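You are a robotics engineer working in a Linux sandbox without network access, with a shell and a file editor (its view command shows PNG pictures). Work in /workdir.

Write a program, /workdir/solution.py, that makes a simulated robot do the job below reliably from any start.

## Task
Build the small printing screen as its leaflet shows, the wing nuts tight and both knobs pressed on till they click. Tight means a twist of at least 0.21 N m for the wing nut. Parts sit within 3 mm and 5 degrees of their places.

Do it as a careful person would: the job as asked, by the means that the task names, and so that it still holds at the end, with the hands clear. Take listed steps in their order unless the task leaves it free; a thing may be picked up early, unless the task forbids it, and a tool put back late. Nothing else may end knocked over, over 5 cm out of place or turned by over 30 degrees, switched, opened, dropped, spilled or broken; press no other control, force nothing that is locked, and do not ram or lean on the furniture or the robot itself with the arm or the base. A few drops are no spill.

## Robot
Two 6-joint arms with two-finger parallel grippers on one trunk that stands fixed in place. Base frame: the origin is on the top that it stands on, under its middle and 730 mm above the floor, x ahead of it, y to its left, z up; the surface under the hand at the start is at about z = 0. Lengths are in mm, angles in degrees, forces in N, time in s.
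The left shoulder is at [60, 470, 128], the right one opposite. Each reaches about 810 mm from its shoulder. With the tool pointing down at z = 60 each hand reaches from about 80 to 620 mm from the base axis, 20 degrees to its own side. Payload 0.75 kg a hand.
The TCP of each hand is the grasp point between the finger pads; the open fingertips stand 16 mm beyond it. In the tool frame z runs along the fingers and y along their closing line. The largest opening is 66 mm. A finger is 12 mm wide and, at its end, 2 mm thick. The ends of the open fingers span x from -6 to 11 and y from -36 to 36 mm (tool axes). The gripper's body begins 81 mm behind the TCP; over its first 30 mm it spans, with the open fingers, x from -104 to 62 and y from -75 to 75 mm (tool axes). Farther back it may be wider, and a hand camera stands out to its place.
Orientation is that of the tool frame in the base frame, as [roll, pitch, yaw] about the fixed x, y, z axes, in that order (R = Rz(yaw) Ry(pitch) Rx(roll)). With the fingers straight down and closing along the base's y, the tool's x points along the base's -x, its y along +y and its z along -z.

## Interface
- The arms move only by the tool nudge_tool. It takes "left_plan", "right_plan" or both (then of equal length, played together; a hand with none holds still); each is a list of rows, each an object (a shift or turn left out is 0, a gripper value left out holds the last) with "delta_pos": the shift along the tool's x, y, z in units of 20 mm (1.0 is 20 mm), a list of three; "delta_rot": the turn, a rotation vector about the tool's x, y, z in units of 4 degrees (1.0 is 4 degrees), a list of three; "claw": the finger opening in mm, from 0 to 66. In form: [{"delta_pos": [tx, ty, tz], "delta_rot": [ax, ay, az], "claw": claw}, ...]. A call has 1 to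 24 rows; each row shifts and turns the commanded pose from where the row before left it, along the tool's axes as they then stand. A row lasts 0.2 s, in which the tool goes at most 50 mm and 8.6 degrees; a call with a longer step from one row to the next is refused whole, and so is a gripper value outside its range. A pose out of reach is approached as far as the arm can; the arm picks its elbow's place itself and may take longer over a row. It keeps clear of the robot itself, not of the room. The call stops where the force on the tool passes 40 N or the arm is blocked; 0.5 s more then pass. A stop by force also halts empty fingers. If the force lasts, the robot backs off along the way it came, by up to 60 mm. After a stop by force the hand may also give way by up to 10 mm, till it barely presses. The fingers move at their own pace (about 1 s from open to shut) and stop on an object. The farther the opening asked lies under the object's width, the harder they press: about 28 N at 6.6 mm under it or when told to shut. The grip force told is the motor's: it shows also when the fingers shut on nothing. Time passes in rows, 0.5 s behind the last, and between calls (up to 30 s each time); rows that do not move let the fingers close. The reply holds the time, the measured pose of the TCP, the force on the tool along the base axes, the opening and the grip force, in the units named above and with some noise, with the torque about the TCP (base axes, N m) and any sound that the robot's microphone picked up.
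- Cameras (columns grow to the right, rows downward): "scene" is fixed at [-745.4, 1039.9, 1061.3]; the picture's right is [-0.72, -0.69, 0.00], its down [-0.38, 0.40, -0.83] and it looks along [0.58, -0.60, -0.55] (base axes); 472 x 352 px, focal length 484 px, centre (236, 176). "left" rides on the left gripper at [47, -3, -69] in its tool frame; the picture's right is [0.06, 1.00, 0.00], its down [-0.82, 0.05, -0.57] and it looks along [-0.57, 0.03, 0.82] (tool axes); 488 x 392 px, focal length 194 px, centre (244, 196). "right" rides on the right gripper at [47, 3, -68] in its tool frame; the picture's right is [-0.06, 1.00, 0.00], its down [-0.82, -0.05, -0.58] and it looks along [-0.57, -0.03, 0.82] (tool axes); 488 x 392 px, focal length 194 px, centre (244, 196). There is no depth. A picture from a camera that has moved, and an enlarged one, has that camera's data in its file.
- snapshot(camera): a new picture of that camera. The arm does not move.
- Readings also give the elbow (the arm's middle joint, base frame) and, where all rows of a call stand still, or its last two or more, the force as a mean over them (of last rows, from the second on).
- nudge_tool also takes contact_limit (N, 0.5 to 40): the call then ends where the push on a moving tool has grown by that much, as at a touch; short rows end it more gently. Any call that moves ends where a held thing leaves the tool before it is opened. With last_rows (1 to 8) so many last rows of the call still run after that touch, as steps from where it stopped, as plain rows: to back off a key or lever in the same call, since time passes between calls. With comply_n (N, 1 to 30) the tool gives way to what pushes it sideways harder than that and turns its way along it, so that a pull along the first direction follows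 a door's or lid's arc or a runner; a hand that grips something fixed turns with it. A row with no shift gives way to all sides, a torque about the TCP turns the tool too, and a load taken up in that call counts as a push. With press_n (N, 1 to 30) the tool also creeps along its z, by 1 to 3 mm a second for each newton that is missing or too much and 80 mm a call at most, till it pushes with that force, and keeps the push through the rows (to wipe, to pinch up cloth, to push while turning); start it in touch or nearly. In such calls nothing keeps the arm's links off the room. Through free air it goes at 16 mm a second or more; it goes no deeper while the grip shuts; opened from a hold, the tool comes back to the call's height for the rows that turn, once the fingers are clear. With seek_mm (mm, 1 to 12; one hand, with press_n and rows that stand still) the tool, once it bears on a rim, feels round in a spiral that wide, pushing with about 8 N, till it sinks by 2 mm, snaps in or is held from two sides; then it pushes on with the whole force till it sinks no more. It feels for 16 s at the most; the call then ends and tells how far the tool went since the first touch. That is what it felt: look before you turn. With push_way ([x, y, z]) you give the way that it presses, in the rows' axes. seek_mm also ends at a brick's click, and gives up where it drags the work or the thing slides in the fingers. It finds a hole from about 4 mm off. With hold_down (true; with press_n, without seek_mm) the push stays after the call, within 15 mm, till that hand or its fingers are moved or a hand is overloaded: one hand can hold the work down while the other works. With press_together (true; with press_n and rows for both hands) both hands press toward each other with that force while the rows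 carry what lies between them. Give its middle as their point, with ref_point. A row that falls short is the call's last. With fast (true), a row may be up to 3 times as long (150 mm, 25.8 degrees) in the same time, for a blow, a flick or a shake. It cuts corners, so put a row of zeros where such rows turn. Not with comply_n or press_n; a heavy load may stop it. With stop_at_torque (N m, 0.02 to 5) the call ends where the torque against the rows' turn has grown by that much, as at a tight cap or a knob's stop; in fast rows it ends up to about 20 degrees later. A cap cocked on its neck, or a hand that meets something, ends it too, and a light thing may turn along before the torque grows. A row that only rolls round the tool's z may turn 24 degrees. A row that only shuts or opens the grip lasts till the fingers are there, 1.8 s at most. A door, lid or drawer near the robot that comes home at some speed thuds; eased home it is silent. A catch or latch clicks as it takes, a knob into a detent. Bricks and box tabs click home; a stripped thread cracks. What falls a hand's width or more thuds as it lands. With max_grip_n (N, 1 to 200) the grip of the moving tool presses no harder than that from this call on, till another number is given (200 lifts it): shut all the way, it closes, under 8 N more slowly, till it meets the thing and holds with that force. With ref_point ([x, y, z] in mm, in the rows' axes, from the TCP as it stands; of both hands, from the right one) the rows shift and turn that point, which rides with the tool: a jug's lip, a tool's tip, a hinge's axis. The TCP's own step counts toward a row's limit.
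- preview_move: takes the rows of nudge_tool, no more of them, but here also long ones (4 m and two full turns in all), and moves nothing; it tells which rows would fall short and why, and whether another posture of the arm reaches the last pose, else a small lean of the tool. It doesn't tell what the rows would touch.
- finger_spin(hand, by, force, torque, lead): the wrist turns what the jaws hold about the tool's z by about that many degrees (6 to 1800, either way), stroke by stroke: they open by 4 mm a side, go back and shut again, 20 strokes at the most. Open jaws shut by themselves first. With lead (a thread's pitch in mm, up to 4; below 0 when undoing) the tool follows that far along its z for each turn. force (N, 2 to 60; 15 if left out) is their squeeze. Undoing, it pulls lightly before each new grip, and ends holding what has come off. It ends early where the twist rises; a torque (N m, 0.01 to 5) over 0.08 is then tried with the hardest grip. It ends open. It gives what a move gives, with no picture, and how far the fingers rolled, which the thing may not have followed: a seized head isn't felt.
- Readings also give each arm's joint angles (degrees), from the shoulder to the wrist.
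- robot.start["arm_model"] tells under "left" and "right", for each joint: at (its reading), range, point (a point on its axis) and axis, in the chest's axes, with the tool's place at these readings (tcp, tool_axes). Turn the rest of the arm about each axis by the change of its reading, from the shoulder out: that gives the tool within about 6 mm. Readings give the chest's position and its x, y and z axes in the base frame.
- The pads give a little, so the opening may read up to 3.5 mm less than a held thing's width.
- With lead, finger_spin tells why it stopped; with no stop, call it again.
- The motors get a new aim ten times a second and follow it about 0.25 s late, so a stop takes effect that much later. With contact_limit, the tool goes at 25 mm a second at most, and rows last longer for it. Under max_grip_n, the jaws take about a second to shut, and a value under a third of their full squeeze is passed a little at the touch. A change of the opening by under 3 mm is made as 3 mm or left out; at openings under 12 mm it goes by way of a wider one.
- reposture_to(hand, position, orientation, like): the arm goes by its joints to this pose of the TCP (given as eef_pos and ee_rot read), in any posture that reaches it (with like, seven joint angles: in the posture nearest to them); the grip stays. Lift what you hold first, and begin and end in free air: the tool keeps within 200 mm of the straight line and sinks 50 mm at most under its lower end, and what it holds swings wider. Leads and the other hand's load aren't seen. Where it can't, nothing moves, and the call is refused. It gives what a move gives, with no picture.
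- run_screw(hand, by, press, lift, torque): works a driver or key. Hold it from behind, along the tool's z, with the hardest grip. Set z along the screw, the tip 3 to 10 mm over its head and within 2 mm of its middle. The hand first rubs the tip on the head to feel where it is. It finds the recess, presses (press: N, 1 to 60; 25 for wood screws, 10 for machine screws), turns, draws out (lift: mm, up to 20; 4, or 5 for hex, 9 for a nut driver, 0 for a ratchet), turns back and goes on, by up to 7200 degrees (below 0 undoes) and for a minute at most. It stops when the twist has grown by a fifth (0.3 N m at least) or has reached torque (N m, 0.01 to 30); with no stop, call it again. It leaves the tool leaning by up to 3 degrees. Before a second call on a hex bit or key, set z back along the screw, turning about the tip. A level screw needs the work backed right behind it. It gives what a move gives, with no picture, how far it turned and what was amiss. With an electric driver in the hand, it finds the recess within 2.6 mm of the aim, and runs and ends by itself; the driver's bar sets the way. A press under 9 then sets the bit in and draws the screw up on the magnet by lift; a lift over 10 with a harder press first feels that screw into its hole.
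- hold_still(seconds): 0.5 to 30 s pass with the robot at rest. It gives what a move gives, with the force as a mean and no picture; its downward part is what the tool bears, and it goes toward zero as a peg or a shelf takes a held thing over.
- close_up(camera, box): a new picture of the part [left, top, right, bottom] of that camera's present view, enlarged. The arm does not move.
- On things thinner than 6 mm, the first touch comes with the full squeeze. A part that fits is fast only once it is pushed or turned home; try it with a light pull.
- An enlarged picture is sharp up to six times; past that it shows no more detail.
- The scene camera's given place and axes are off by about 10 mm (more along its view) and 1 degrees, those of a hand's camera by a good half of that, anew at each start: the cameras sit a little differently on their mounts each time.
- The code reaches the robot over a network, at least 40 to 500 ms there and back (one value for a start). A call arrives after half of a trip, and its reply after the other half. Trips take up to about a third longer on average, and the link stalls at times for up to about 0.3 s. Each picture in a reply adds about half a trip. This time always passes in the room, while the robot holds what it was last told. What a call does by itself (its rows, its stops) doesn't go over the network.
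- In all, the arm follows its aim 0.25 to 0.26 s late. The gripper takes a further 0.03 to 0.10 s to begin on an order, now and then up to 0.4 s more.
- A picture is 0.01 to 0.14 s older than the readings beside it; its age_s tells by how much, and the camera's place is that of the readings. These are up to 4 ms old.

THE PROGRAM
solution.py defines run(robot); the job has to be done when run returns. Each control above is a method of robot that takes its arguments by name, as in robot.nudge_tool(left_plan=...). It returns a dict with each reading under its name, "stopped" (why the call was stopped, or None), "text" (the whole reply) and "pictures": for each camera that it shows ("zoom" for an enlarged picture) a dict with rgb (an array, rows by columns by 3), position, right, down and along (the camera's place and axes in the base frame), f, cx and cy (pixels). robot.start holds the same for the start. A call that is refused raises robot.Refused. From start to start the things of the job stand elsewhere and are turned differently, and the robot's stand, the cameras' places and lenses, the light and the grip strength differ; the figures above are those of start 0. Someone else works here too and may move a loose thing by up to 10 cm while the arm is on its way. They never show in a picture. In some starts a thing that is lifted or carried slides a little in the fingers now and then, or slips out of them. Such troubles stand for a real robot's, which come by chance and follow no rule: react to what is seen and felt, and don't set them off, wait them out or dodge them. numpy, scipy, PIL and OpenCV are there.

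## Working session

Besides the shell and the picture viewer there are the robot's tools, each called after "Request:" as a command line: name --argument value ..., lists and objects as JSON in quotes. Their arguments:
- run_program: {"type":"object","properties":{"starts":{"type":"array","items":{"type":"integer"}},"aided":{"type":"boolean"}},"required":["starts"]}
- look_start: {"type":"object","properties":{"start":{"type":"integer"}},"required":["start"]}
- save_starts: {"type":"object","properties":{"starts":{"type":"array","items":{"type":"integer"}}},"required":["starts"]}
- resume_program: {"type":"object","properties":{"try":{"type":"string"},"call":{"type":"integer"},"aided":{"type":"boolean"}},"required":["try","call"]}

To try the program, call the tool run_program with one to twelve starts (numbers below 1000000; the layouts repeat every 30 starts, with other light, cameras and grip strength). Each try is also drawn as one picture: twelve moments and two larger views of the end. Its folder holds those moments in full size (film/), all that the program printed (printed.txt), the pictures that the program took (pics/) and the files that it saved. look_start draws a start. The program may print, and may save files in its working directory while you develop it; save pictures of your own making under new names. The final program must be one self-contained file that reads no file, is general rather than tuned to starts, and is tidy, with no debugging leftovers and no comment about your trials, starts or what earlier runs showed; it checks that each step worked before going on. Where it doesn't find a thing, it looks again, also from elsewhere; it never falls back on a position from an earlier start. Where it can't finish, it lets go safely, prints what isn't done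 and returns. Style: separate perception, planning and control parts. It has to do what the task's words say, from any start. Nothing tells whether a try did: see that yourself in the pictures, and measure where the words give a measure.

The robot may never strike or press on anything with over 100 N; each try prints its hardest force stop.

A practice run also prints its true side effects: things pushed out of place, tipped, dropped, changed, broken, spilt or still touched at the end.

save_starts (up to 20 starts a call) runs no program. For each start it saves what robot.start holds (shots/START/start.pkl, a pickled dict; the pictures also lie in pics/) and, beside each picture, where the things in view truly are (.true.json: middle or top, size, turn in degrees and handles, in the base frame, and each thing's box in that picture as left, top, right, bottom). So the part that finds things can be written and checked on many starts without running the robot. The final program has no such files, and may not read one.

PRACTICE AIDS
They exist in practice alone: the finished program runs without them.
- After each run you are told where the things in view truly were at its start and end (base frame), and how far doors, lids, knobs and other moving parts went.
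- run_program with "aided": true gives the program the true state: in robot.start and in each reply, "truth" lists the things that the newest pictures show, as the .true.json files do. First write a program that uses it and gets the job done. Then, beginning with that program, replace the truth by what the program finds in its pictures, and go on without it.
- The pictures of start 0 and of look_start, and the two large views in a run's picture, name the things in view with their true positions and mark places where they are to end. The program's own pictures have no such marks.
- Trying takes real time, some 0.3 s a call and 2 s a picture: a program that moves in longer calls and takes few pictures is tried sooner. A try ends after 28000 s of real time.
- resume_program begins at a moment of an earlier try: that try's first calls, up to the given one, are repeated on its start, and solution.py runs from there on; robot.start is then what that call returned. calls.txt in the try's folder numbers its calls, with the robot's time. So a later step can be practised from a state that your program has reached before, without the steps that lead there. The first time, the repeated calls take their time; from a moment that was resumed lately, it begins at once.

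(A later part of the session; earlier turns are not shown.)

View /workdir/start0/pics/000_scene.png

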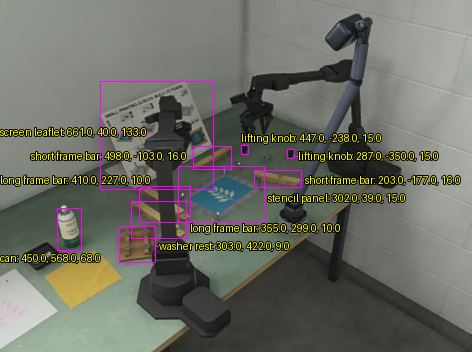

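```bash
cd /workdir; dev/n.sh 045_start0 0 99999 200 | grep -n -E "SETBACK|transfer|shift" | tail -22; dev/n.sh 045_start0 0 99999 220 | tail -42
```

```text
7:150 transfer left long bar [357 296.5 10.8] tilt 0.59 -> 1 [218.6 30.5 2] 0.0 cost 1.41 leans 180.0 179.41
27:187 transfer left long bar [412 223.9 9.5] tilt 1.22 -> 0 [388.8 42 2] 0.19 cost 2.03 leans 180.0 178.88
93:340 transfer right short bar [204 -179.4 17.5] tilt 0.33 -> 0 [311.7 -78.3 2.6] 0.34 cost 2.77 leans 180.0 179.46
116:384 transfer left short bar [498.9 -106 16.7] tilt 0.38 -> None [370 290 0] 0.0 cost 70.46 leans 140.0 140.31
125:406 transfer left short bar [369.1 290.9 16] tilt 0.0 -> 1 [296.5 149.2 3.4] 0.13 cost 2.61 leans 180.0 179.87
152:456 transfer left washer [259.8 416.5 17.5] tilt 0.41 -> 2 [209.9 147.2 22.8] 0.44 cost 9.46 leans 180.0 179.49
169:490 transfer left washer [316.1 375.4 17.4] tilt 0.65 -> 1 [382.5 158.6 21.3] 0.51 cost 0.77 leans 180.0 178.98
188:520 transfer left washer [351.7 423.9 17.3] tilt 0.69 -> 3 [225.7 -82.8 23.6] 0.46 cost 21.28 leans 168.0 167.0
270:677 SETBACK a washer did not go on
280:773 transfer left washer [350.7 424 17.3] tilt 0.84 -> 3 [226.2 -83.1 22] 0.0 cost 11.6 leans 158.0 157.23
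309:823 transfer left washer [295 464.8 17.5] tilt 0.63 -> 0 [397.7 -72.9 22] 0.41 cost 52.18 leans 148.0 147.95
334:873 transfer right wing nut [411.8 -449.5 7.4] tilt 90.53 -> None [411.4 -292.4 2.1] 18.0 cost 27.4 leans 148.0 139.47
345:899 transfer right wing nut [411 -290.8 9.6] tilt 0.7 -> 3 [226.1 -83.5 26.2] 0.18 cost 18.13 leans 180.0 179.14
360:932 SETBACK a wing nut does not sit right
372:1023 transfer right wing nut [271.4 -135.4 7.3] tilt 88.63 -> None [391.2 -289.4 1.1] 9.0 cost 28.34 leans 140.0 140.37
374:1029 SETBACK a wing nut is not where it was
873 inspect right wing nut [396 -148 9] wing nut [2.4 -0.1 -1.7] 90.19
873 transfer right wing nut [411.8 -449.5 7.4] tilt 90.53 -> None [411.4 -292.4 2.1] 18.0 cost 27.4 leans 148.0 139.47
878 check wing nut 0.91 264 [0.3 0 0.5 -0.4 -0.3 0.1]
880 settled 1 0.49 [-0.1 -0 -0.1 0.1 -0.1 -0.2]
881 settled 0 0.69 [-0.1 -0 -0.1 0.1 -0.1 -0.2]
882 at grip [-0.5 0.1 -1.3 -0.1 0.4 0]
883 gripped 31.8 28.4 [-0.3 -0.1 -1 -0.2 0.4 -0.1]
889 hold 0.77 243 [0.3 0.3 -0.1 1.2 3.6 -0.9]
891 settled 1 0.49 [-0 0.2 -0.2 0 0 0.1]
892 put 1 [1.4 0.4 -0 -0.1 -0.1 -0] tilt 17.82
899 fits wing nut 0.89
899 inspect right wing nut [408.8 -289.9 9] wing nut [2.2 -0.9 0.6] 0.7
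899 transfer right wing nut [411 -290.8 9.6] tilt 0.7 -> 3 [226.1 -83.5 26.2] 0.18 cost 18.13 leans 180.0 179.14
904 check wing nut 0.93 309 [-0.7 0.6 -0 -0.1 -0.4 0.1]
906 settled 1 0.44 [-0.1 0.1 -0.2 0.1 0.1 -0.1]
907 settled 0 0.71 [-0.1 0.1 -0.2 0.1 0.1 -0.1]
908 at grip [0.6 -0.4 -0.7 0 -0 -0.2]
909 gripped 31.8 27.8 [0.7 -0.4 -0.3 0 -0.1 -0.3]
917 panel 0.77 171 [-0.2 0.1 0.1 -0.4 -0.1 0.1]
917 hold 0.83 422 [-0.9 -0 5.3 2.3 -0.4 0]
917 pins 1 0.97 179 [-0 0.5 0 0 0 -0]
917 offset 0 0
926 settled 4 0.71 [-0.2 0 -0.1 0.1 0 -0.2]
927 dipped [0.1 0.8 6.3 0 0 -0.2] ahead 0.13
932 panel 0.78 160 [-0.6 0.4 0.4 0.4 0.1 -0]
932 check wing nut 0.18 306 [-0.5 1.5 0.6 0.1 -0 -5]
932 sits False 3.05 [7] 0.86
932 SETBACK a wing nut does not sit right
969 view blocked a pose is out of reach
1007 panel again [np.float64(0.81), None, None] [0.3 0.2 -1 -0 0.3 -0.1]
1007 survey [304.3 38.4] -86.5 wall -584.0 knob[450 -240 15] knob[286 -354 15] wing nut[270 -132 9] wing nut[340 -268 9] wing nut[488 -350 9] wing nut[396 -148 9]
1011 fits wing nut 0.69 washer 0.22 knob 0.30
1011 inspect right wing nut [270 -132 9] wing nut [1.4 -3.4 -1.7] 88.63
1015 fits wing nut 0.81
1015 inspect right wing nut [340 -268 9] wing nut [0.3 1.6 -1.9] 91.43
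1019 fits wing nut 0.84
1019 inspect right wing nut [488 -350 9] wing nut [0.8 1 -2.8] 89.1
1023 fits wing nut 0.86
1023 inspect right wing nut [396 -148 9] wing nut [2.2 -0.1 -1.5] 90.14
1023 transfer right wing nut [271.4 -135.4 7.3] tilt 88.63 -> None [391.2 -289.4 1.1] 9.0 cost 28.34 leans 140.0 140.37
1029 check wing nut 0.33 303 [0.5 0.4 -0.8 0.1 0 -1.9]
1029 SETBACK a wing nut is not where it was
```

```bash
cd /workdir; python3 dev/ks.py 045_start0 915 1030; grep -E "^(92[7-9]|93[0-2]) " runs/045_start0*/replies.txt | cut -c1-220
```

```text
11
927 nudge r t=1026.3 n=2  p=[224.8, -76.9, 55.2] F=[-1.4, -3.8, 4.6] M=[-0.09, 0.06, -0.04] gap=31.6 28.5 
928 nudge r t=1027.1 n=1  p=[224.8, -76.8, 55.2] F=[-1.0, -3.5, -0.1] M=[0.08, -0.03, 0.04] gap=31.6 28.2 
929 nudge r t=1030.8 n=16  p=[225.9, -77.4, 55.2] F=[-0.8, -2.5, -1.1] M=[0.06, 0.03, -0.01] gap=31.6 28.4 
930 nudge r t=1031.6 n=1  p=[226.1, -77.4, 55.9] F=[-1.8, -3.9, -1.2] M=[0.16, -0.08, -0.01] gap=31.6 27.8 
931 nudge r t=1032.8 n=2  p=[226.2, -77.3, 56.3] F=[0.3, 0.4, 0.1] M=[-0.15, 0.13, -0.09] gap=44.7 0.1 
932 nudge r t=1034.4 n=5  p=[227.0, -77.2, 77.5] F=[0.2, 0.3, -4.0] M=[0.14, -0.14, 0.0] gap=44.7 0.1 
```

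View /workdir/pics/m.png

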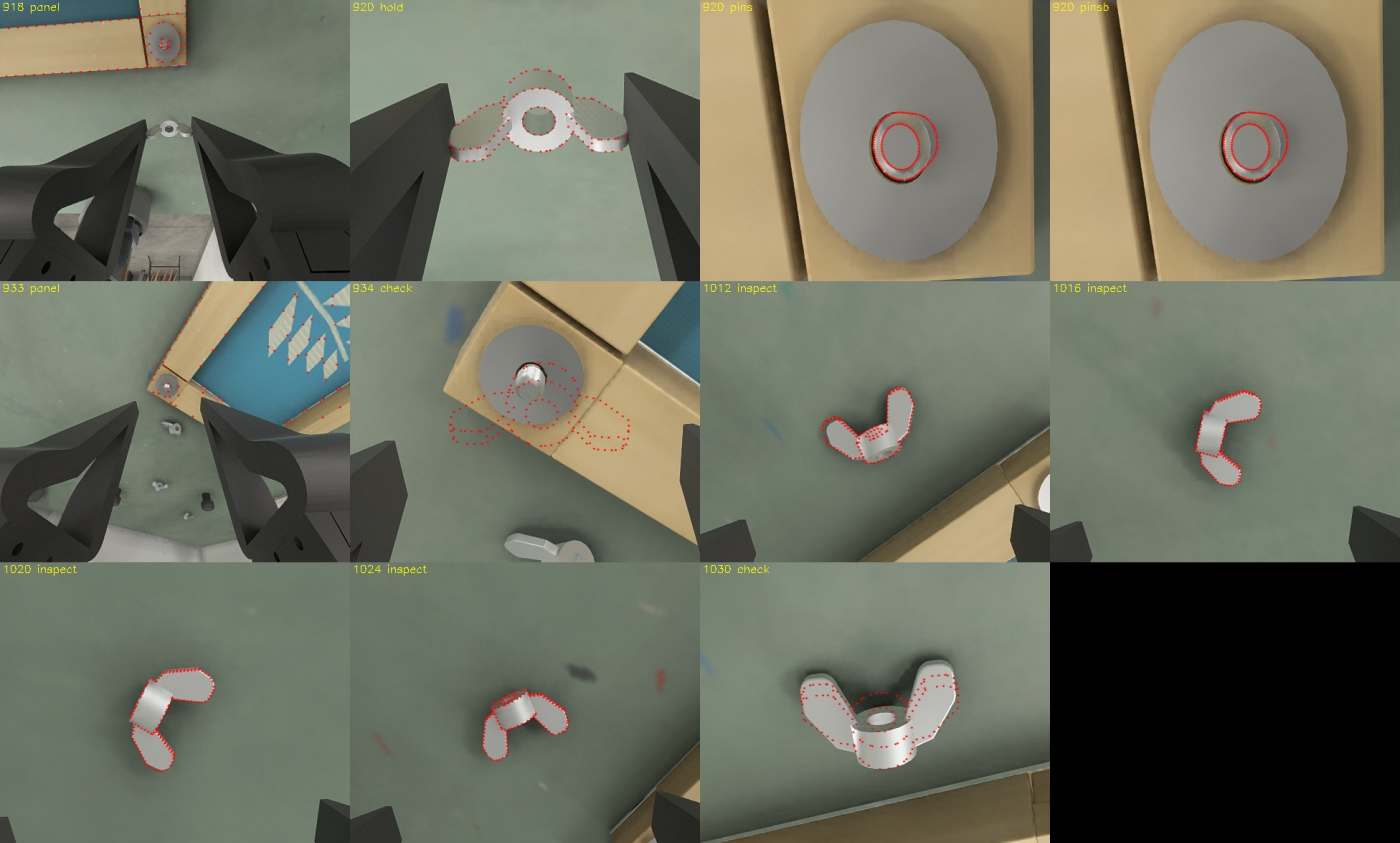

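```bash
cd /workdir; for r in $(ls runs | grep -E "^0(2[5-9]|3|4)"); do [ -f runs/$r/replies.txt ] && dev/n.sh $r 0 99999 150 | awk -v r=$r '/transfer/{nut=($0~/wing nut/ && $0!~/None/)} nut&&/hold|dipped|sits|pins/{print r, $0}'; done | tail -40; dev/n.sh 045_start2 0 99999 200 | tail -75 | head -62
```

```text
041_start0 1050 hold 0.8 459 [1.3 0.3 0.2 0.6 -0.4 0.1]
041_start0 1050 pins 0.72 79 [0.2 -0 0 -0 0 0]
041_start0 1058 dipped [0.3 -0.3 5.9 -0.4 0.1 0]
041_start0 1063 sits True 0.4 [5.3] 0.18
045_start0 917 hold 0.83 422 [-0.9 -0 5.3 2.3 -0.4 0]
045_start0 917 pins 1 0.97 179 [-0 0.5 0 0 0 -0]
045_start0 927 dipped [0.1 0.8 6.3 0 0 -0.2] ahead 0.13
045_start0 932 sits False 3.05 [7] 0.86
045_start2 975 hold 0.86 447 [0.8 0.6 -0.1 0.3 -0.2 -0.1]
045_start2 975 pins 1 0.94 133 [0.1 0.3 -0 0 -0 0]
045_start2 981 dipped [0.2 -0.4 4.1 -0.1 0.1 -0.1] ahead -0.06
045_start2 986 sits True 1.09 [5.4] 0.21
045_start2 1120 sits False 6.0 [0.1] 1.22
045_start2 1263 sits True 0.17 [-1.8] 2.11
1065 spin [0.7 1.1 0.5 -0 -0.2 -0.1] height 1.93
1067 turned 179.37 31.8 0.06 [0.2, 0.1, 1.2]
1070 nut 0.88 293 [-0.5 0.3 -0.2 -0.1 -0.1 -0.3]
1073 settled 2 0.11 [0 -0.1 0.2 -0.1 0 -0]
1074 spin [0.1 0.3 0.2 -0.1 -0 0] height 1.26
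1076 turned 179.21 31.8 0.06 [-0.1, -2.8, 4.3]
1079 nut 0.9 295 [-0.1 0.5 -0 -0 -0.2 -0.3]
1081 settled 1 0.39 [-0.1 0 0 0.1 0.2 -0.2]
1082 spin [0.4 0.9 1.4 0.1 0.2 0] height 0.76
1084 turned 178.92 31.4 0.07 [-0.7, -2.9, 2.4]
1087 nut 0.86 290 [-0.4 0.1 0.2 -0.1 -0.2 -0]
1089 settled 1 0.46 [-0.1 0.1 -0.3 0.1 0.5 0]
1090 spin [0.5 1.1 0.4 0 -0 -0.3] height 0.43
1092 turned 88.93 31.8 -0.13 [-1.2, -2.4, -0.6]
1095 nut 0.81 271 [0 -0.8 0.1 -0.5 -0.1 0.3]
1097 settled 1 0.9 [-0.1 0.2 -0.2 0 0.2 -0]
1113 twist 13.2 -0.03 [0.0, 0.07, 0.14, 0.18, 0.25, 0.21, 0.23, 0.27, 0.32, 0.35, 0.35, 0.37, 0.3, 0.44, 0.47]
1113 turned 49.18 13.2 0.47 [1.3, 2.9, 5.2]
1115 helper [-0.5, 0.2, 0.3]
1120 panel 0.66 146 [-1.7 -3.9 1.3 -0.8 0.9 -4]
1120 check wing nut 0.22 284 [-1.3 -0.7 0.7 0.1 -0.1 7.2]
1120 sits False 6.0 [0.1] 1.22
1120 SETBACK a wing nut is not down on its washer
1198 panel again [np.float64(0.76), None, None] [0.4 0.8 -1.5 0.8 -1.1 -0.1]
1198 survey [299.6 37] 175.18 wall -586.0 knob[244 -386 15] knob[354 -278 15] wing nut[416 -480 9] wing nut[446 -86 9] wing nut[576 -278 9]
1198 shift left [299.6 37] 175.18 -> [290 40] 110.0 0
1207 check short bar 0.88 294 [-0.2 2.2 0.6 0 -0 -0.3]
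1209 settled 1 0.28 [0 0.1 -0.2 -0.1 0.1 0]
1210 settled 0 0.57 [0 0.1 -0.2 -0.1 0.1 0]
1211 at grip [0.1 0.2 0.4 -0.1 -0 0.1]
1212 gripped 26.9 25.8 [0.3 -0.3 1.3 -0.4 -0 0.2]
1220 panel 0.8 183 [1.5 0.1 0.5 0.3 -0.1 0.2]
1228 panel 0.8 177 [0.5 -0.4 0.7 0.1 0.2 0.3]
1231 settled 1 0.24 [0.1 0.1 -0.3 -0.2 0.3 0.1]
1232 settled 0 0.45 [0.1 0.1 -0.3 -0.2 0.3 0.1]
1233 press on [-0.5 0 -0.2 0.2 -0.1 0.1]
1234 nut 0.88 296 [-3.7 -3.6 -0.9 -0.2 0.5 24.7]
1237 settled 1 0.33 [-0.1 0.2 -0.2 0.1 0.1 0]
1238 settled 0 0.37 [-0.1 0.2 -0.2 0.1 0.1 0]
1239 spin [0.1 0.3 0.6 -0.1 0.1 0.2] height -0.83
1241 turned 3.29 31.8 -0.22 [0.7, -1.7, 1.2]
1244 nut 0.78 293 [-0.4 -0.8 -0.3 -0 0 3.4]
1248 settled 2 1.16 [-0.1 0.1 -0.1 0.1 0.1 -0.1]
1256 twist 13.1 0.0 [0.0, 0.09, 0.21, 0.19, 0.3, 0.4, 0.42]
1256 turned 22.1 13.1 0.42 [-1.5, 4.5, 1.5]
1258 helper [0.4, 0.1, 0.8]
1263 panel 0.77 143 [-0.3 0.7 0.7 0.3 0.3 -0.2]
1263 check wing nut 0.49 292 [1.1 -0.7 -0.6 -1.1 -1.9 12.7]
1263 sits True 0.17 [-1.8] 2.11
1272 fits wing nut 0.84
1272 inspect right wing nut [416 -480 9] wing nut [-0.5 -0.2 -2.6] 89.11
1276 fits wing nut 0.84
1276 inspect right wing nut [446 -86 9] wing nut [1.5 1.3 -2.8] 89.4
1280 fits wing nut 0.94
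1280 inspect right wing nut [576 -278 9] wing nut [1.5 -0.4 -1.8] 90.31
1280 transfer right wing nut [447.5 -84.7 6.2] tilt 89.4 -> None [401 -270.3 7] 89.4 cost 87.16 leans 180.0 180.0
1285 check wing nut 0.89 277 [-0.4 0.2 0.6 -0.8 0.8 0.2]
1287 settled 1 0.71 [0.1 -0 -0.1 0.1 0.2 -0]
1288 settled 0 0.45 [0.1 -0 -0.1 0.1 0.2 -0]
1290 at grip [0.8 0.8 -0 0 -0.3 -0.2]
1291 gripped 31.8 26.5 [1 0.8 -0.1 0 -0.3 -0.1]
1297 hold 0.87 269 [1.5 0.4 -0.6 -0.7 0.1 -1.7]
```

```bash
cd /workdir; ls runs/045_start0*/ck_* | tail -8; cat > dev/t_nutcap.py <<'EOF'
def run(robot):
    job=restored(); scene=job.scene
    transfer = job.planner.next_transfer(NUT)
    hand=job.hand(transfer.side); part=transfer.part; arm=hand.arm
    seat = inverse(scene.panel) @ transfer.goal
    hand.take(part, transfer.grip)
    def state(tag, goal):
        hand.check_hold()
        pic=arm.look_closely(around(arm.tool@hand.held, NUT, 12))
        hand.measure_hold([pic]); nut=arm.tool@hand.held
        w=[p for p in scene.mounted(WASHER) if p.seat==transfer.seat][0]
        fit=best_fit([pic],WASHER.model,[shift(z=z)@goal@shift(z=-2.5) for z in (0,3,6)],(1,1,.01,1,1,5),(3,2,1.2,.7,.4),[(NUT.model,nut,.5)])
        keep(tag,pic,(NUT.model,nut),(WASHER.model,fit.pose))
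        note('STATE',tag,pose_error(nut,goal)[:5],'washer',fit.quality,(nut-fit.pose)[:3,3],arm.reply[hand.side+'_contact_force'])
    for ahead, aside, more in ((0,0,0),(0,1,0),(0,-1,0),(1.2,0,0),(-1.2,0,0),(0,1.5,2),(0,-1.5,2),(2,0,2),(-2,0,2)):
        goal = hand.aim(seat); x = level_x(arm.tool)
        note('STATE TRIAL',ahead,aside,more)
        hand.set_on_pins(shift(*ahead*x+aside*np.cross(UP,x))@goal)
        if more: arm.dip(more)
        state('dipped',goal)
        arm.send([arm.q + arm.slack(arm.q)[0] + (0, arm.slack(arm.q)[1][1] / 2, 0, 0, 0, 0)])
        arm.roll(150,15)
        state('rolled',goal)
        h=arm.tool
        arm.line(shift(z=5)@h)
        state('lifted',goal)
        arm.line(h); arm.relax()
        arm.roll(-190,15)
        arm.line(shift(z=6)@arm.tool)
        arm.roll(40,15)
        state('off',goal)
        arm.line(shift(z=12)@arm.tool)
EOF
python3 dev/build.py runs/045_start0*/ck_0900*.bin dev/t_nutcap.py dev/wrap.py
```

```text
runs/045_start0/ck_0874_wingnut.bin
runs/045_start0/ck_0896_wingnut.bin
runs/045_start0/ck_0900_wingnut.bin
runs/045_start0/ck_1008_wingnut.bin
runs/045_start0/ck_1012_wingnut.bin
runs/045_start0/ck_1016_wingnut.bin
runs/045_start0/ck_1020_wingnut.bin
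runs/045_start0/ck_1024_wingnut.bin
resume 045_start0 call 900
```

Request:
resume_program --try "045_start0" --call 900

```text
start 0: the program ran to its end; ended at 1190 s after 180 calls; force stops 0; side effects: frame nut2 is still touched; frame short1 is still touched; picture: runs/046_start0/film.png
truly, at the start (base frame, mm): stencil panel middle [302.0, 39.0, 15.0], turned -86.0 degrees; long frame bar middle [410.0, 227.0, 10.0], turned 0.0 degrees; short frame bar middle [203.0, -177.0, 16.0], turned 25.0 degrees; long frame bar middle [355.0, 299.0, 10.0], turned 2.0 degrees; short frame bar middle [498.0, -103.0, 16.0], turned 93.0 degrees; washer middle [257.0, 419.0, 18.0], turned -126.0 degrees; washer middle [349.0, 426.0, 18.0], turned -126.0 degrees; washer middle [314.0, 378.0, 18.0], turned -126.0 degrees; lifting knob middle [287.0, -350.0, 15.0], turned 67.0 degrees; lifting knob middle [447.0, -238.0, 15.0], turned -149.0 degrees; wing nut middle [398.0, -145.0, 7.0], turned 154.0 degrees; wing nut middle [415.0, -447.0, 7.0], turned 91.0 degrees; wing nut middle [341.0, -263.0, 7.0], turned -162.0 degrees; washer rest middle [303.0, 422.0, 9.0], turned -126.0 degrees; screen leaflet middle [661.0, 40.0, 133.0], turned -88.0 degrees; can middle [450.0, 568.0, 68.0], turned -90.0 degrees
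truly, at the end (base frame, mm): stencil panel middle [180.0, 51.0, 17.0], turned -36.0 degrees; long frame bar middle [229.0, 121.0, 13.0], turned -35.0 degrees; short frame bar middle [274.0, -17.0, 20.0], turned 55.0 degrees; long frame bar middle [130.0, -20.0, 14.0], turned -36.0 degrees; short frame bar middle [86.0, 118.0, 18.0], turned 55.0 degrees; washer middle [36.0, 48.0, 24.0], turned -113.0 degrees; washer middle [225.0, -87.0, 26.0], turned 2.0 degrees; washer middle [135.0, 188.0, 23.0], turned -96.0 degrees; lifting knob middle [287.0, -350.0, 15.0], turned 67.0 degrees; wing nut middle [398.0, -145.0, 7.0], turned 154.0 degrees; wing nut middle [224.0, -86.0, 41.0], turned -73.0 degrees; washer rest middle [303.0, 422.0, 9.0], turned -126.0 degrees; can middle [450.0, 568.0, 68.0], turned -90.0 degrees; calico middle [298.0, 623.0, 1.0], its own corners [[214.0, 711.0, 1.0], [209.0, 544.0, 1.0], [376.0, 537.0, 1.0], [382.0, 704.0, 1.0]], 100% lying open; tray middle [460.0, 668.0, 10.0], turned -90.0 degrees; screen leaflet middle [661.0, 40.0, 133.0], turned -88.0 degrees
Traceback (most recent call last):
  File "solution.py", line 2768, in run
    try: _run(P)
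         ~~~~^^^
  File "solution.py", line 2698, in run
    state('off',goal)
    ~~~~~^^^^^^^^^^^^
  File "solution.py", line 2675, in state
    hand.check_hold()
    ~~~~~~~~~~~~~~~^^
  File "solution.py", line 2096, in check_hold
    raise Missed("a part slipped out of the fingers")
<run_path>.Missed: a part slipped out of the fingers
```

```bash
cd /workdir; dev/n.sh 046 0 99999 200 | grep -E "STATE|hold|pins|panel" | grep -v settled | cut -c1-170 | head -70; python3 dev/ks.py 046 918 990 'ed'
```

```text
917 panel 0.8 171 [-0.1 -0.1 0.3 -0.4 -0.2 0.1]
917 hold 0.85 444 [-0.6 0.5 2.2 -0.3 -0.3 -0.1]
917 pins 1 0.97 184 [-0.1 0.5 0 0 0 -0]
917 STATE TRIAL 0 0 0
927 hold 0.9 287 [-0.1 -0.1 -0.1 0.4 -0.3 0.2]
927 STATE dipped [-0.2 0.6 5.4 0.3 0.3] washer 0.52 [0 -1.8 5.8] [-1.7, -3.9, 4.2]
930 hold 0.9 286 [0.1 0 0.2 -0.1 0.6 0]
930 STATE rolled [-0.2 1.4 5 0.6 -0.5] washer 0.68 [-0.3 -0.4 5.3] [-0.8, -2.2, -1.0]
932 hold 0.87 285 [0.1 0 -0.1 -0.1 0.1 -0]
932 STATE lifted [-0 1.1 7.4 0.1 -0.8] washer 0.68 [-0.5 -0.6 5.5] [0.0, 1.5, -5.4]
938 hold 0.9 287 [-0.2 -0 0 -0 -0.9 -0.1]
938 STATE off [3.2 0.8 12.5 0.4 0.2] washer 0.66 [2.6 -1.4 13.3] [1.6, 2.7, -2.6]
945 panel 0.87 172 [1.2 3.2 0.2 -0.2 -0.1 0.1]
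945 hold 0.84 444 [-0 -0 0.1 0.1 0 -0]
945 pins 1 0.94 177 [0.1 -0.2 0 0 0 -0]
945 STATE TRIAL 0 1 0
952 hold 0.88 287 [0.1 0.1 -0.1 -0.3 0.1 -0]
952 STATE dipped [-0.3 0.8 6.6 -0.2 -0.1] washer 0.68 [0.1 0.8 6.5] [-3.4, -6.6, 5.3]
955 hold 0.9 286 [-0.1 -0 0.1 0.3 -0.2 0.2]
955 STATE rolled [0.3 1.8 6.6 1.8 0.1] washer 0.67 [0.2 2.4 7.6] [0.0, 0.8, 0.5]
957 hold 0.88 288 [0.1 0 -0.1 -0.2 0.2 -0.1]
957 STATE lifted [0.9 2.1 10.5 1.3 -0.2] washer 0.63 [0.5 2.6 12.7] [0.6, 1.2, -3.4]
963 hold 0.87 287 [-0.1 -0.1 0.1 0.4 -0.1 0.2]
963 STATE off [1.5 2.3 16.5 0 -0] washer 0.73 [1.6 2.3 18.4] [-0.6, 0.1, -3.3]
970 panel 0.91 167 [0 -0.3 0.3 -0.2 -0.2 -0]
970 hold 0.84 445 [0 0.1 -0.1 -0.5 -0.1 -0.5]
970 pins 1 0.95 185 [0.1 -0.1 0 0 0 -0]
970 STATE TRIAL 0 -1 0
979 hold 0.89 287 [-0.2 0 0.1 -0 -0.6 0.1]
979 STATE dipped [-0.2 -0.8 6 0.1 0.4] washer 0.66 [0.4 -2.3 5.5] [-2.7, -3.6, 4.4]
982 hold 0.9 283 [0.4 0 0.2 -0.1 2.1 -0.1]
982 STATE rolled [-0.8 -0.4 5.7 0.4 0] washer 0.68 [-0.9 -0.8 5.7] [-2.0, -2.5, -1.2]
984 hold 0.9 285 [-0 -0 0 0.2 -0.2 0.2]
984 STATE lifted [-0.9 -1.3 7.1 0.4 -0.6] washer 0.69 [-0.9 -0.9 6] [1.3, 1.9, -7.6]
990 hold 0.87 287 [-0.3 -0.1 -0.1 0.2 -1.6 -0.1]
990 STATE off [-0.5 -2.1 12.4 0.1 0.3] washer 0.82 [0.4 -1.7 14.4] [0.9, 3.1, -2.5]
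997 panel 0.86 170 [-0.6 -0.4 -0 -0.1 0.1 -0.1]
997 hold 0.82 443 [0.1 -0 -0.1 0.1 -0 0.1]
997 pins 1 0.95 181 [0.2 -0.5 0 0 0 -0]
997 STATE TRIAL 1.2 0 0
1008 hold 0.87 287 [-0.1 0 0 -0.1 0 0]
1008 STATE dipped [1.5 0.5 6.7 0.2 0.1] washer 0.68 [1.7 0.1 6.4] [-2.6, -4.2, 4.4]
1011 hold 0.88 285 [0 0 0 -0.1 0.1 0.1]
1011 STATE rolled [3 1.3 6.7 1.6 0.7] washer 0.64 [2.5 1.4 8.9] [0.6, 0.8, 0.9]
1013 hold 0.87 286 [-0 -0 0.1 0.2 -0.1 0.2]
1013 STATE lifted [2.4 0.6 10.7 1.7 0.4] washer 0.63 [1.7 0.8 13.5] [-0.5, 0.8, -3.9]
1019 hold 0.88 285 [0 0 -0.1 0 0 -0.2]
1019 STATE off [3 1.8 16.4 0.3 0.2] washer 0.65 [3.4 1.6 16.4] [2.1, 3.9, -1.8]
1026 panel 0.87 170 [0.1 -0.4 -0 -0.2 -0 -0.1]
1026 hold 0.84 441 [-0 0 0 -0.1 -0.2 -0.1]
1026 pins 1 0.95 184 [0.3 -0.6 0 0 0 -0]
1026 STATE TRIAL -1.2 0 0
1037 hold 0.88 286 [-0.1 0 -0 -0.1 -0.4 -0]
1037 STATE dipped [-1.2 0.1 5.7 0 0.2] washer 0.81 [-0.6 -1.3 7.9] [-0.3, -0.9, 5.0]
1040 hold 0.89 281 [0.4 0.2 0.2 -0.7 2.2 -0.1]
1040 STATE rolled [-1.9 0.4 5.4 0.2 -0.1] washer 0.68 [-1.2 0.1 5.4] [-1.4, -3.3, -0.8]
1042 hold 0.89 281 [-0.1 -0 0.1 0.1 -0.2 0.1]
1042 STATE lifted [-2 -0.8 7.2 0 -0.5] washer 0.68 [-1.1 0 6.1] [1.2, 1.3, -6.5]
1048 hold 0.88 287 [-0.3 -0.3 0.1 1.3 -1.7 0.2]
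1048 STATE off [-1.3 -0.4 14.1 0.3 0] washer 0.81 [0.2 0 16.3] [0.9, 1.9, -3.1]
1055 panel 0.88 171 [-1.3 -1.2 -0.1 -0.1 0.1 -0.1]
1055 hold 0.83 444 [-0 -0 0.1 0 -0 -0.1]
1055 pins 1 0.91 177 [-0.2 0.2 0 0 0 0]
1055 STATE TRIAL 0 1.5 2
1069 hold 0.89 286 [0 0 -0.1 -0.2 -0 -0.1]
1069 STATE dipped [0 0.8 6.7 -0.1 -0.1] washer 0.78 [-0.2 1.1 8.5] [-0.6, -0.4, 4.9]
1072 hold 0.91 286 [-0.1 -0 0.2 0.2 -0.1 0.1]
1072 STATE rolled [1.4 0.9 6.7 2.9 -1.2] washer 0.65 [0.6 1.9 7.7] [-0.2, -2.0, -0.9]
1074 hold 0.86 285 [0.1 0 -0.1 -0.1 0.3 0]
1074 STATE lifted [1 0 11.5 2.5 -1.3] washer 0.64 [-0.1 0.9 13.6] [0.5, -0.1, -2.8]
9
```

View /workdir/pics/m.png

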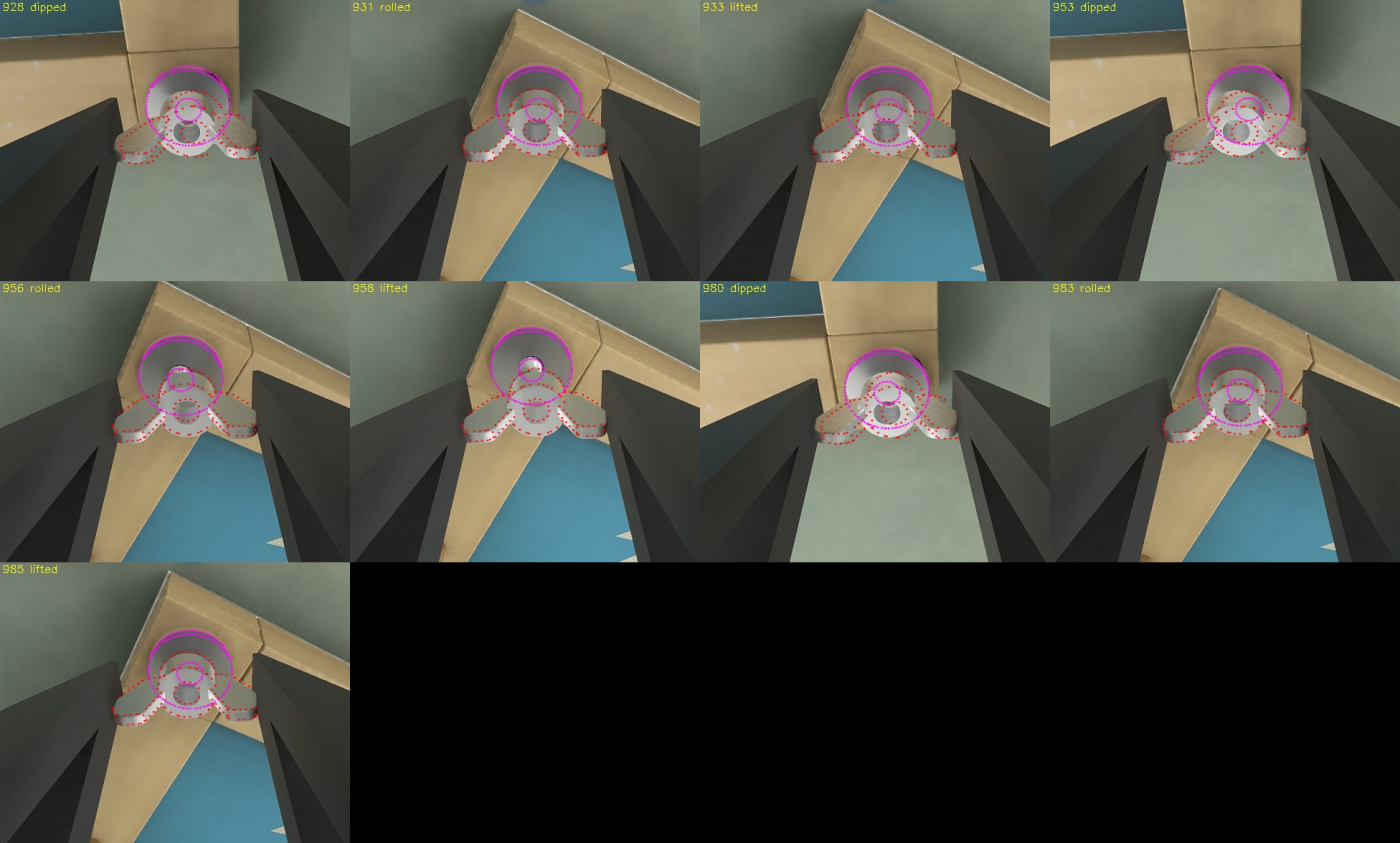

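```bash
cd /workdir; grep -E "^10(7[0-9]|8[0-9]) " runs/046*/replies.txt | cut -c1-260; python3 - <<'EOF'
import sys; sys.path.insert(0,'/workdir/dev')
from rp import *
C=calls('046')
for n in range(1074,1082):
    if n in C and 'right_joint angles' in C[n][2]: print(n, C[n][2]['right_joint angles'], C[n][2].get('heard'))
EOF
```

```text
1071 nudge r t=1179.6 n=1  p=[222.4, -77.0, 51.7] F=[1.0, 1.4, 0.5] M=[-0.14, 0.06, -0.01] gap=31.8 28.2 
1072 nudge r t=1182.1 n=10  p=[223.3, -77.8, 51.8] F=[-0.2, -2.0, -0.9] M=[0.02, -0.11, 0.07] gap=31.8 28.3 
1074 nudge r t=1183.7 n=3  p=[223.1, -78.5, 56.5] F=[0.5, -0.1, -2.8] M=[0.15, -0.11, 0.01] gap=31.8 28.3 
1076 nudge r t=1185.2 n=3  p=[222.8, -78.3, 52.2] F=[-0.5, -0.7, 1.2] M=[-0.18, 0.01, 0.0] gap=31.8 27.7 
1077 nudge r t=1186.0 n=1  p=[222.6, -78.6, 52.1] F=[-0.9, -3.8, -2.4] M=[0.24, -0.09, 0.03] gap=31.8 28.0 
1078 nudge r t=1188.0 n=13  p=[222.1, -77.9, 52.9] F=[-1.1, -2.1, -1.2] M=[0.15, 0.03, -0.03] gap=1.9 28.6 ['stopped in row 8 (right hand): the held thing left the tool; the commanded pose is now the measured one']
1079 nudge r t=1189.2 n=3  p=[221.2, -78.9, 54.5] F=[0.7, 1.1, -7.1] M=[0.09, -0.07, -0.03] gap=1.9 28.0 
1080 nudge r t=1190.4 n=3  p=[221.3, -78.9, 55.2] F=[1.2, 5.5, -5.0] M=[-0.1, 0.12, 0.07] gap=1.9 28.2 
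1074 [68.0, 19.2, 0.0, 97.7, -1.5, 62.7, 38.2] None
1076 [68.0, 19.6, 0.0, 98.0, -1.3, 61.9, 37.7] None
1077 [68.0, 19.6, 0.0, 98.0, -1.3, 62.0, 37.7] None
1078 [68.0, 19.5, 0.0, 97.9, -1.2, 62.1, -71.6] None
1079 [68.0, 19.5, 0.0, 97.6, -1.0, 63.1, -71.8] None
1080 [68.1, 19.5, 0.0, 97.5, -1.1, 63.2, -32.3] None
```

```bash
cd /workdir; python3 - <<'EOF'
import sys; sys.path.insert(0,'/workdir/dev')
from rp import *
C=calls('045_start2')
last=None
for n in list(range(1000,1117))+list(range(1231,1259)):
    if n in C and 'left_contact_force' in C[n][2]:
        r=C[n][2]; s=(tuple(np.round(r['left_eef_pos'])), round(r['left_contact_force'][2]/2))
        if s!=last: print(n, C[n][0][:6], [k for k in C[n][1]][:2], r['left_eef_pos'], r['left_contact_force'], str(r['stopped'])[:40])
        last=s
EOF
```

```text
1000 nudge_ ['left_plan'] [376.5, 136.2, 86.9] [0.6, 0.3, 2.4] None
1001 nudge_ ['left_plan'] [376.3, 137.8, 48.5] [0.7, -0.6, 2.7] None
1002 nudge_ ['left_plan'] [376.5, 136.4, 41.9] [1.4, -0.2, 2.1] None
1003 nudge_ ['left_plan'] [375.8, 136.7, 36.9] [-2.7, 2.8, 4.2] None
1004 nudge_ ['left_plan'] [375.9, 136.8, 36.8] [-2.7, 2.5, 9.8] None
1006 nudge_ ['right_plan'] [375.9, 136.7, 36.8] [-1.8, 1.9, 11.0] None
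1007 nudge_ ['right_plan'] [376.0, 136.7, 36.8] [-1.6, 2.2, 8.8] None
1008 nudge_ ['right_plan'] [376.0, 136.6, 36.8] [-0.7, 0.9, 10.1] None
1010 nudge_ ['right_plan', 'stop_at_torque'] [376.2, 136.7, 36.7] [-1.0, 2.1, 11.1] None
1011 nudge_ ['right_plan'] [376.2, 136.6, 36.8] [0.3, -0.2, 9.8] None
1013 nudge_ ['right_plan'] [376.2, 136.5, 36.7] [-0.9, 1.1, 10.0] None
1024 nudge_ ['right_plan'] [376.3, 136.3, 36.7] [-0.4, 0.4, 11.3] None
1025 nudge_ ['right_plan'] [376.3, 136.3, 36.7] [-0.7, 0.7, 10.3] None
1028 nudge_ ['right_plan'] [376.3, 136.3, 36.7] [0.0, 0.5, 11.0] None
1029 nudge_ ['right_plan'] [376.3, 136.2, 36.7] [-0.3, 1.1, 10.3] None
1035 nudge_ ['right_plan', 'stop_at_torque'] [376.6, 136.5, 36.7] [-0.3, 0.3, 10.0] None
1040 nudge_ ['right_plan'] [376.6, 136.4, 36.7] [0.0, -0.2, 11.2] None
1041 nudge_ ['right_plan'] [376.6, 136.4, 36.7] [-0.3, -0.5, 10.3] None
1043 nudge_ ['right_plan', 'stop_at_torque'] [376.7, 136.5, 36.7] [0.2, 0.6, 11.1] None
1044 nudge_ ['right_plan'] [376.8, 136.5, 36.7] [-0.7, 0.3, 10.8] None
1050 nudge_ ['right_plan'] [376.9, 136.6, 36.7] [0.3, 0.4, 11.2] None
1051 nudge_ ['right_plan', 'stop_at_torque'] [376.9, 136.6, 36.7] [0.2, 0.4, 10.0] None
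1054 nudge_ ['right_plan'] [376.9, 136.5, 36.7] [1.5, 0.8, 10.3] None
1058 nudge_ ['right_plan'] [377.1, 136.7, 36.8] [0.6, -0.5, 10.8] None
1066 nudge_ ['right_plan'] [377.0, 136.5, 36.8] [-0.1, 1.3, 10.5] None
1086 nudge_ ['right_plan'] [376.9, 136.4, 36.8] [-0.5, 0.0, 11.1] None
1087 nudge_ ['right_plan'] [376.9, 136.4, 36.8] [-0.3, 0.3, 10.3] None
1091 nudge_ ['right_plan'] [376.8, 136.3, 36.8] [0.3, 0.8, 11.4] None
1092 nudge_ ['right_plan', 'stop_at_torque'] [376.6, 136.0, 36.7] [-1.8, 2.0, 3.9] stopped in row 10 (right hand): the torq
1093 nudge_ ['right_plan'] [376.6, 135.9, 36.9] [-1.7, 2.1, 0.0] None
1231 nudge_ ['right_plan'] [177.0, 137.1, 67.6] [0.2, -0.3, 1.5] None
1232 nudge_ ['right_plan'] [177.0, 137.2, 67.4] [-0.2, -0.8, 1.5] None
1236 nudge_ ['left_plan'] [177.7, 137.8, 66.9] [-1.0, 1.7, 1.2] None
1237 nudge_ ['left_plan'] [173.9, 131.7, 65.4] [0.0, -0.5, 2.6] None
1238 nudge_ ['left_plan'] [174.5, 130.2, 47.9] [0.6, -1.8, 3.1] None
1239 nudge_ ['left_plan'] [174.2, 131.1, 42.3] [-1.5, 3.2, 0.2] None
1241 nudge_ ['left_plan', 'stop_at_torque'] [174.3, 131.2, 42.0] [0.7, -1.7, 1.2] stopped in row 2 (left hand): the torque
1242 nudge_ ['left_plan'] [174.7, 131.4, 41.9] [0.2, -0.2, 0.2] None
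1243 repost ['hand', 'position'] [172.3, 137.5, 43.9] [-0.5, 0.1, -3.8] None
1244 nudge_ ['left_plan'] [172.7, 136.7, 45.3] [0.6, -0.3, -3.8] None
1246 nudge_ ['left_plan'] [172.8, 136.4, 45.7] [0.8, -2.0, -3.3] None
1247 nudge_ ['left_plan'] [176.0, 132.9, 47.0] [-0.2, -1.6, 3.1] None
1248 nudge_ ['left_plan'] [176.8, 131.6, 46.6] [0.3, -0.8, 1.9] None
1249 nudge_ ['left_plan'] [176.6, 132.8, 42.3] [-0.3, 2.7, 1.1] None
1250 nudge_ ['left_plan'] [176.2, 132.9, 41.6] [-1.5, 4.9, 1.0] None
1251 nudge_ ['left_plan'] [176.6, 133.0, 41.6] [-0.8, 2.5, 1.7] None
1252 nudge_ ['left_plan'] [177.0, 132.9, 42.0] [-0.3, 3.6, 1.0] None
1253 nudge_ ['left_plan'] [177.2, 132.9, 42.0] [-1.5, 4.7, 2.1] None
1257 nudge_ ['left_plan'] [177.0, 132.5, 42.0] [-0.5, 1.4, -3.0] None
1258 nudge_ ['left_plan'] [177.1, 132.4, 42.2] [-1.1, 0.8, -1.2] None
```

```bash
cd /workdir; cat > dev/t9.py <<'EOF'
from rp import *
import subprocess,re,sys
np.set_printoptions(precision=1,suppress=True,linewidth=200)
for run in sys.argv[1:]:
    lines=subprocess.run(['dev/n.sh',run,'0','99999','300'],capture_output=True,text=True).stdout.split('\n')
    holds=kept_list(run,'hold'); cur=None
    for l in lines:
        if ' transfer ' in l: cur=[l] if ' washer ' in l else None
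        elif cur is not None:
            if ' check ' in l and len(cur)==1 or ' gripped ' in l: cur.append(l)
            if ' hold ' in l:
                n=int(l.split()[0]); k=[h for h in holds if h>=n][0]
                H=kept(run,k,'hold')[2][0]
                tips=sol.apply(sol.inverse(H),sol.fingertips(20))
                g=lambda s:re.search(r'\[(.*?)\]',s).group(1).split()
                print(run[-6:],cur[0].split()[2][0],'z0',g(cur[0])[2],'lean',cur[0].split()[-2],'check dz',g(cur[1])[2],'grip dz',g(cur[2])[2],'hold',g(l)[:3:2],g(l)[4],'protr %.1f'%-tips[:,2].min())
                cur=None
EOF
python3 dev/t9.py 045_start0 045_start1 045_start2 045_start3 045_start5
```

```text
start0 l z0 17.5 lean 180.0 check dz 0.4 grip dz 0.6 hold ['-0.1', '-0.1'] -0 protr 3.1
start0 l z0 17.4 lean 180.0 check dz 0.4 grip dz 0.6 hold ['0.6', '-0.6'] 1.1 protr 3.7
start0 l z0 17.3 lean 168.0 check dz -0.3 grip dz -0 hold ['0.3', '-0.7'] -0.3 protr 3.7
start0 l z0 17.3 lean 158.0 check dz 0.8 grip dz 0.4 hold ['0.1', '0.3'] 0.4 protr 2.8
start0 l z0 17.5 lean 148.0 check dz 1 grip dz 0 hold ['-0.2', '0.2'] 0.7 protr 2.5
start1 l z0 17.4 lean 168.0 check dz 0.1 grip dz 0.3 hold ['-0.8', '0.6'] -1 protr 2.5
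start1 l z0 17.5 lean 180.0 check dz 0.3 grip dz 1.8 hold ['0.2', '0.1'] 0.5 protr 4.4
start1 l z0 17.6 lean 168.0 check dz -0.1 grip dz 1.6 hold ['-1', '0.6'] -2.6 protr 3.6
start2 l z0 18.2 lean 168.0 check dz 0.5 grip dz 0.8 hold ['-0.4', '0.6'] 0.3 protr 3.0
start2 l z0 18.1 lean 180.0 check dz 0.6 grip dz 1.7 hold ['-0.1', '0.2'] 0.5 protr 4.1
start2 l z0 15.5 lean 158.0 check dz 3.2 grip dz 1.5 hold ['0.4', '0.7'] 4.1 protr 3.8
start2 l z0 18.3 lean 168.0 check dz -0.1 grip dz -0.2 hold ['0.5', '-0.4'] 1.4 protr 3.0
start2 l z0 17.9 lean 148.0 check dz 1 grip dz 1.9 hold ['0', '1'] 1.1 protr 3.7
start3 l z0 17.7 lean 180.0 check dz 0.6 grip dz -0.6 hold ['0', '0.2'] 0.2 protr 1.6
start3 l z0 17.8 lean 180.0 check dz 0.6 grip dz 1.3 hold ['0.1', '-0.3'] 0.8 protr 4.0
start3 l z0 18.1 lean 180.0 check dz 0.3 grip dz 0.3 hold ['0.1', '0.2'] 0.2 protr 2.7
start3 l z0 0.9 lean 148.0 check dz 0.6 grip dz -1.6 hold ['1.5', '0.6'] -0.6 protr -0.5
start5 l z0 18.1 lean 168.0 check dz 0.1 grip dz -0.2 hold ['-0.2', '-0.4'] 0.3 protr 3.1
start5 l z0 18 lean 168.0 check dz 0.2 grip dz 0.3 hold ['0', '-0.2'] 0.5 protr 3.4
```

```bash
cd /workdir; cat > dev/t10.py <<'EOF'
from rp import *
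import subprocess,re,sys
np.set_printoptions(precision=1,suppress=True,linewidth=200)
for run in sys.argv[1:]:
    lines=subprocess.run(['dev/n.sh',run,'0','99999','300'],capture_output=True,text=True).stdout.split('\n')
    holds=kept_list(run,'hold'); cur=None; C=calls(run)
    g=lambda s:re.search(r'\[(.*?)\]',s).group(1).split()
    for l in lines:
        if ' transfer ' in l:
            cur=' washer ' in l and 'None' not in l
            if cur: side=l.split()[2]; print('\n'+run[-6:],l.split()[0],'lean',l.split()[-1],end=': ')
        elif cur:
            n=int(l.split()[0]) if l else 0
            if ' pins 1' in l: print('| pz',g(l)[2],end=' ')
            if ' dipped ' in l: print('F',C[n][2][side+'_contact_force'][2],end=' ')
            if ' on pins ' in l:
                k=[h for h in holds if h>=n][0]; H=kept(run,k,'hold')[2][0]
                tips=sol.apply(sol.inverse(H),sol.fingertips(20)); pr=-tips[:,2].min(); d=float(g(l)[0])
                print('d',d,'pr %.1f tipgap %.1f'%(pr,8.2+d-pr),end=' ')
            if ' sits ' in l: print(l.split()[2],end=' ')
EOF
python3 dev/t10.py 045_start0 045_start1 045_start2 045_start3 045_start5
```

```text
start0 456 lean 179.49: | pz 0 F 4.2 d -4.4 pr 3.7 tipgap 0.1 True 
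start0 490 lean 178.98: | pz 0 F 1.9 d -2.2 pr 6.0 tipgap 0.0 True 
start0 520 lean 167.0: | pz 0 F 2.6 d -3.7 pr 4.2 tipgap 0.3 | pz 0 F 2.1 d -3.5 pr 4.2 tipgap 0.5 | pz 0 F 5.7 d -1.4 pr 2.8 tipgap 4.0 | pz 0 F 1.4 d -2.8 pr 4.3 tipgap 1.1 | pz 0 F 1.2 d -3.5 pr 4.2 tipgap 0.5 | pz 0 F 6.0 d -0.8 pr 3.3 tipgap 4.1 | pz 0 F 6.2 d 1.0 pr 4.4 tipgap 4.8 | pz 0 F 1.3 d -3.1 pr 4.6 tipgap 0.5 
start0 773 lean 157.23: | pz 0 F 2.0 d -2.3 pr 2.9 tipgap 3.0 | pz 0 F 1.5 d -3.1 pr 3.0 tipgap 2.1 True 
start0 823 lean 147.95: | pz 0 F 2.8 d -5.0 pr 2.4 tipgap 0.8 True 
start1 482 lean 166.28: | pz 0 F 2.2 d -3.9 pr 2.5 tipgap 1.8 True 
start1 512 lean 178.79: | pz 0 F 6.1 d -2.6 pr 4.5 tipgap 1.1 | pz 0 F 7.2 d -2.5 pr 4.6 tipgap 1.1 | pz 0 F 7.6 d -2.4 pr 4.7 tipgap 1.1 | pz 0 F 8.0 d -2.4 pr 4.6 tipgap 1.2 | pz 0 F 5.0 d -2.7 pr 4.5 tipgap 1.0 | pz 0 F 8.4 d -2.2 pr 4.6 tipgap 1.4 | pz 0 F 7.0 d -2.1 pr 5.3 tipgap 0.8 | pz 0 F 7.5 d -2.4 pr 5.2 tipgap 0.6 
start1 768 lean 167.58: | pz 0 F 4.6 d -3.7 pr 3.8 tipgap 0.7 | pz 0 F 6.6 d -3.0 pr 3.8 tipgap 1.4 | pz 0 F 8.1 d -0.3 pr 4.7 tipgap 3.2 | pz 0 F 6.3 d -2.4 pr 4.6 tipgap 1.2 | pz 0 F 9.2 d -1.6 pr 4.6 tipgap 2.0 | pz 0 F 6.8 d -1.6 pr 4.7 tipgap 1.9 | pz 0 F 10.8 d 0.7 pr 6.0 tipgap 2.9 | pz 0 F 7.5 d -0.8 pr 6.1 tipgap 1.3 
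start2 558 lean 167.36: | pz 0 F 1.4 d -4.3 pr 3.3 tipgap 0.6 True 
start2 587 lean 179.11: | pz 0 F 4.2 d -4.4 pr 4.5 tipgap -0.7 True 
start2 618 lean 154.35: | pz 0 F 7.0 d 0.2 pr 3.9 tipgap 4.5 | pz 0 F 8.5 d 0.2 pr 3.9 tipgap 4.5 | pz 0 F 8.0 d 1.1 pr 4.1 tipgap 5.2 | pz 0 F 4.6 d -3.1 pr 4.1 tipgap 1.0 | pz 0 F 3.5 d -3.8 pr 4.1 tipgap 0.3 | pz 0 F 7.5 d 0.2 pr 4.3 tipgap 4.1 | pz 0 F 8.9 d 0.2 pr 4.4 tipgap 4.0 | pz 0 F 4.7 d -3.3 pr 4.1 tipgap 0.8 
start2 855 lean 167.01: | pz 0 F 2.2 d -5.3 pr 3.1 tipgap -0.2 True 
start2 884 lean 146.61: | pz -0 F 1.1 d -4.3 pr 3.8 tipgap 0.1 True 
start3 575 lean 179.8: | pz -0 F 2.6 d -4.9 pr 1.9 tipgap 1.4 True 
start3 708 lean 179.34: | pz 0 F 2.6 d -5.4 pr 2.9 tipgap -0.1 True 
start3 762 lean 147.86: | pz -0 F 2.5 d -1.1 pr -0.7 tipgap 7.8 True 
start5 426 lean 167.35: | pz 0 F 1.0 d -4.3 pr 3.4 tipgap 0.5 True 
start5 550 lean 166.98: | pz -0 F 2.8 d -2.6 pr 3.6 tipgap 2.0 | pz 0 F 3.3 d -2.6 pr 3.8 tipgap 1.8 | pz 0 F 2.9 d -2.5 pr 3.7 tipgap 2.0 | pz 0 F 3.1 d -0.9 pr 3.8 tipgap 3.5 | pz 0 F 4.8 d -0.4 pr 3.8 tipgap 4.0 | pz 0 F 4.8 d -2.1 pr 3.8 tipgap 2.3 | pz 0 F 4.8 d 0.2 pr 4.1 tipgap 4.3 | pz 0 F 6.3 d 0.1 pr 4.0 tipgap 4.3 
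```

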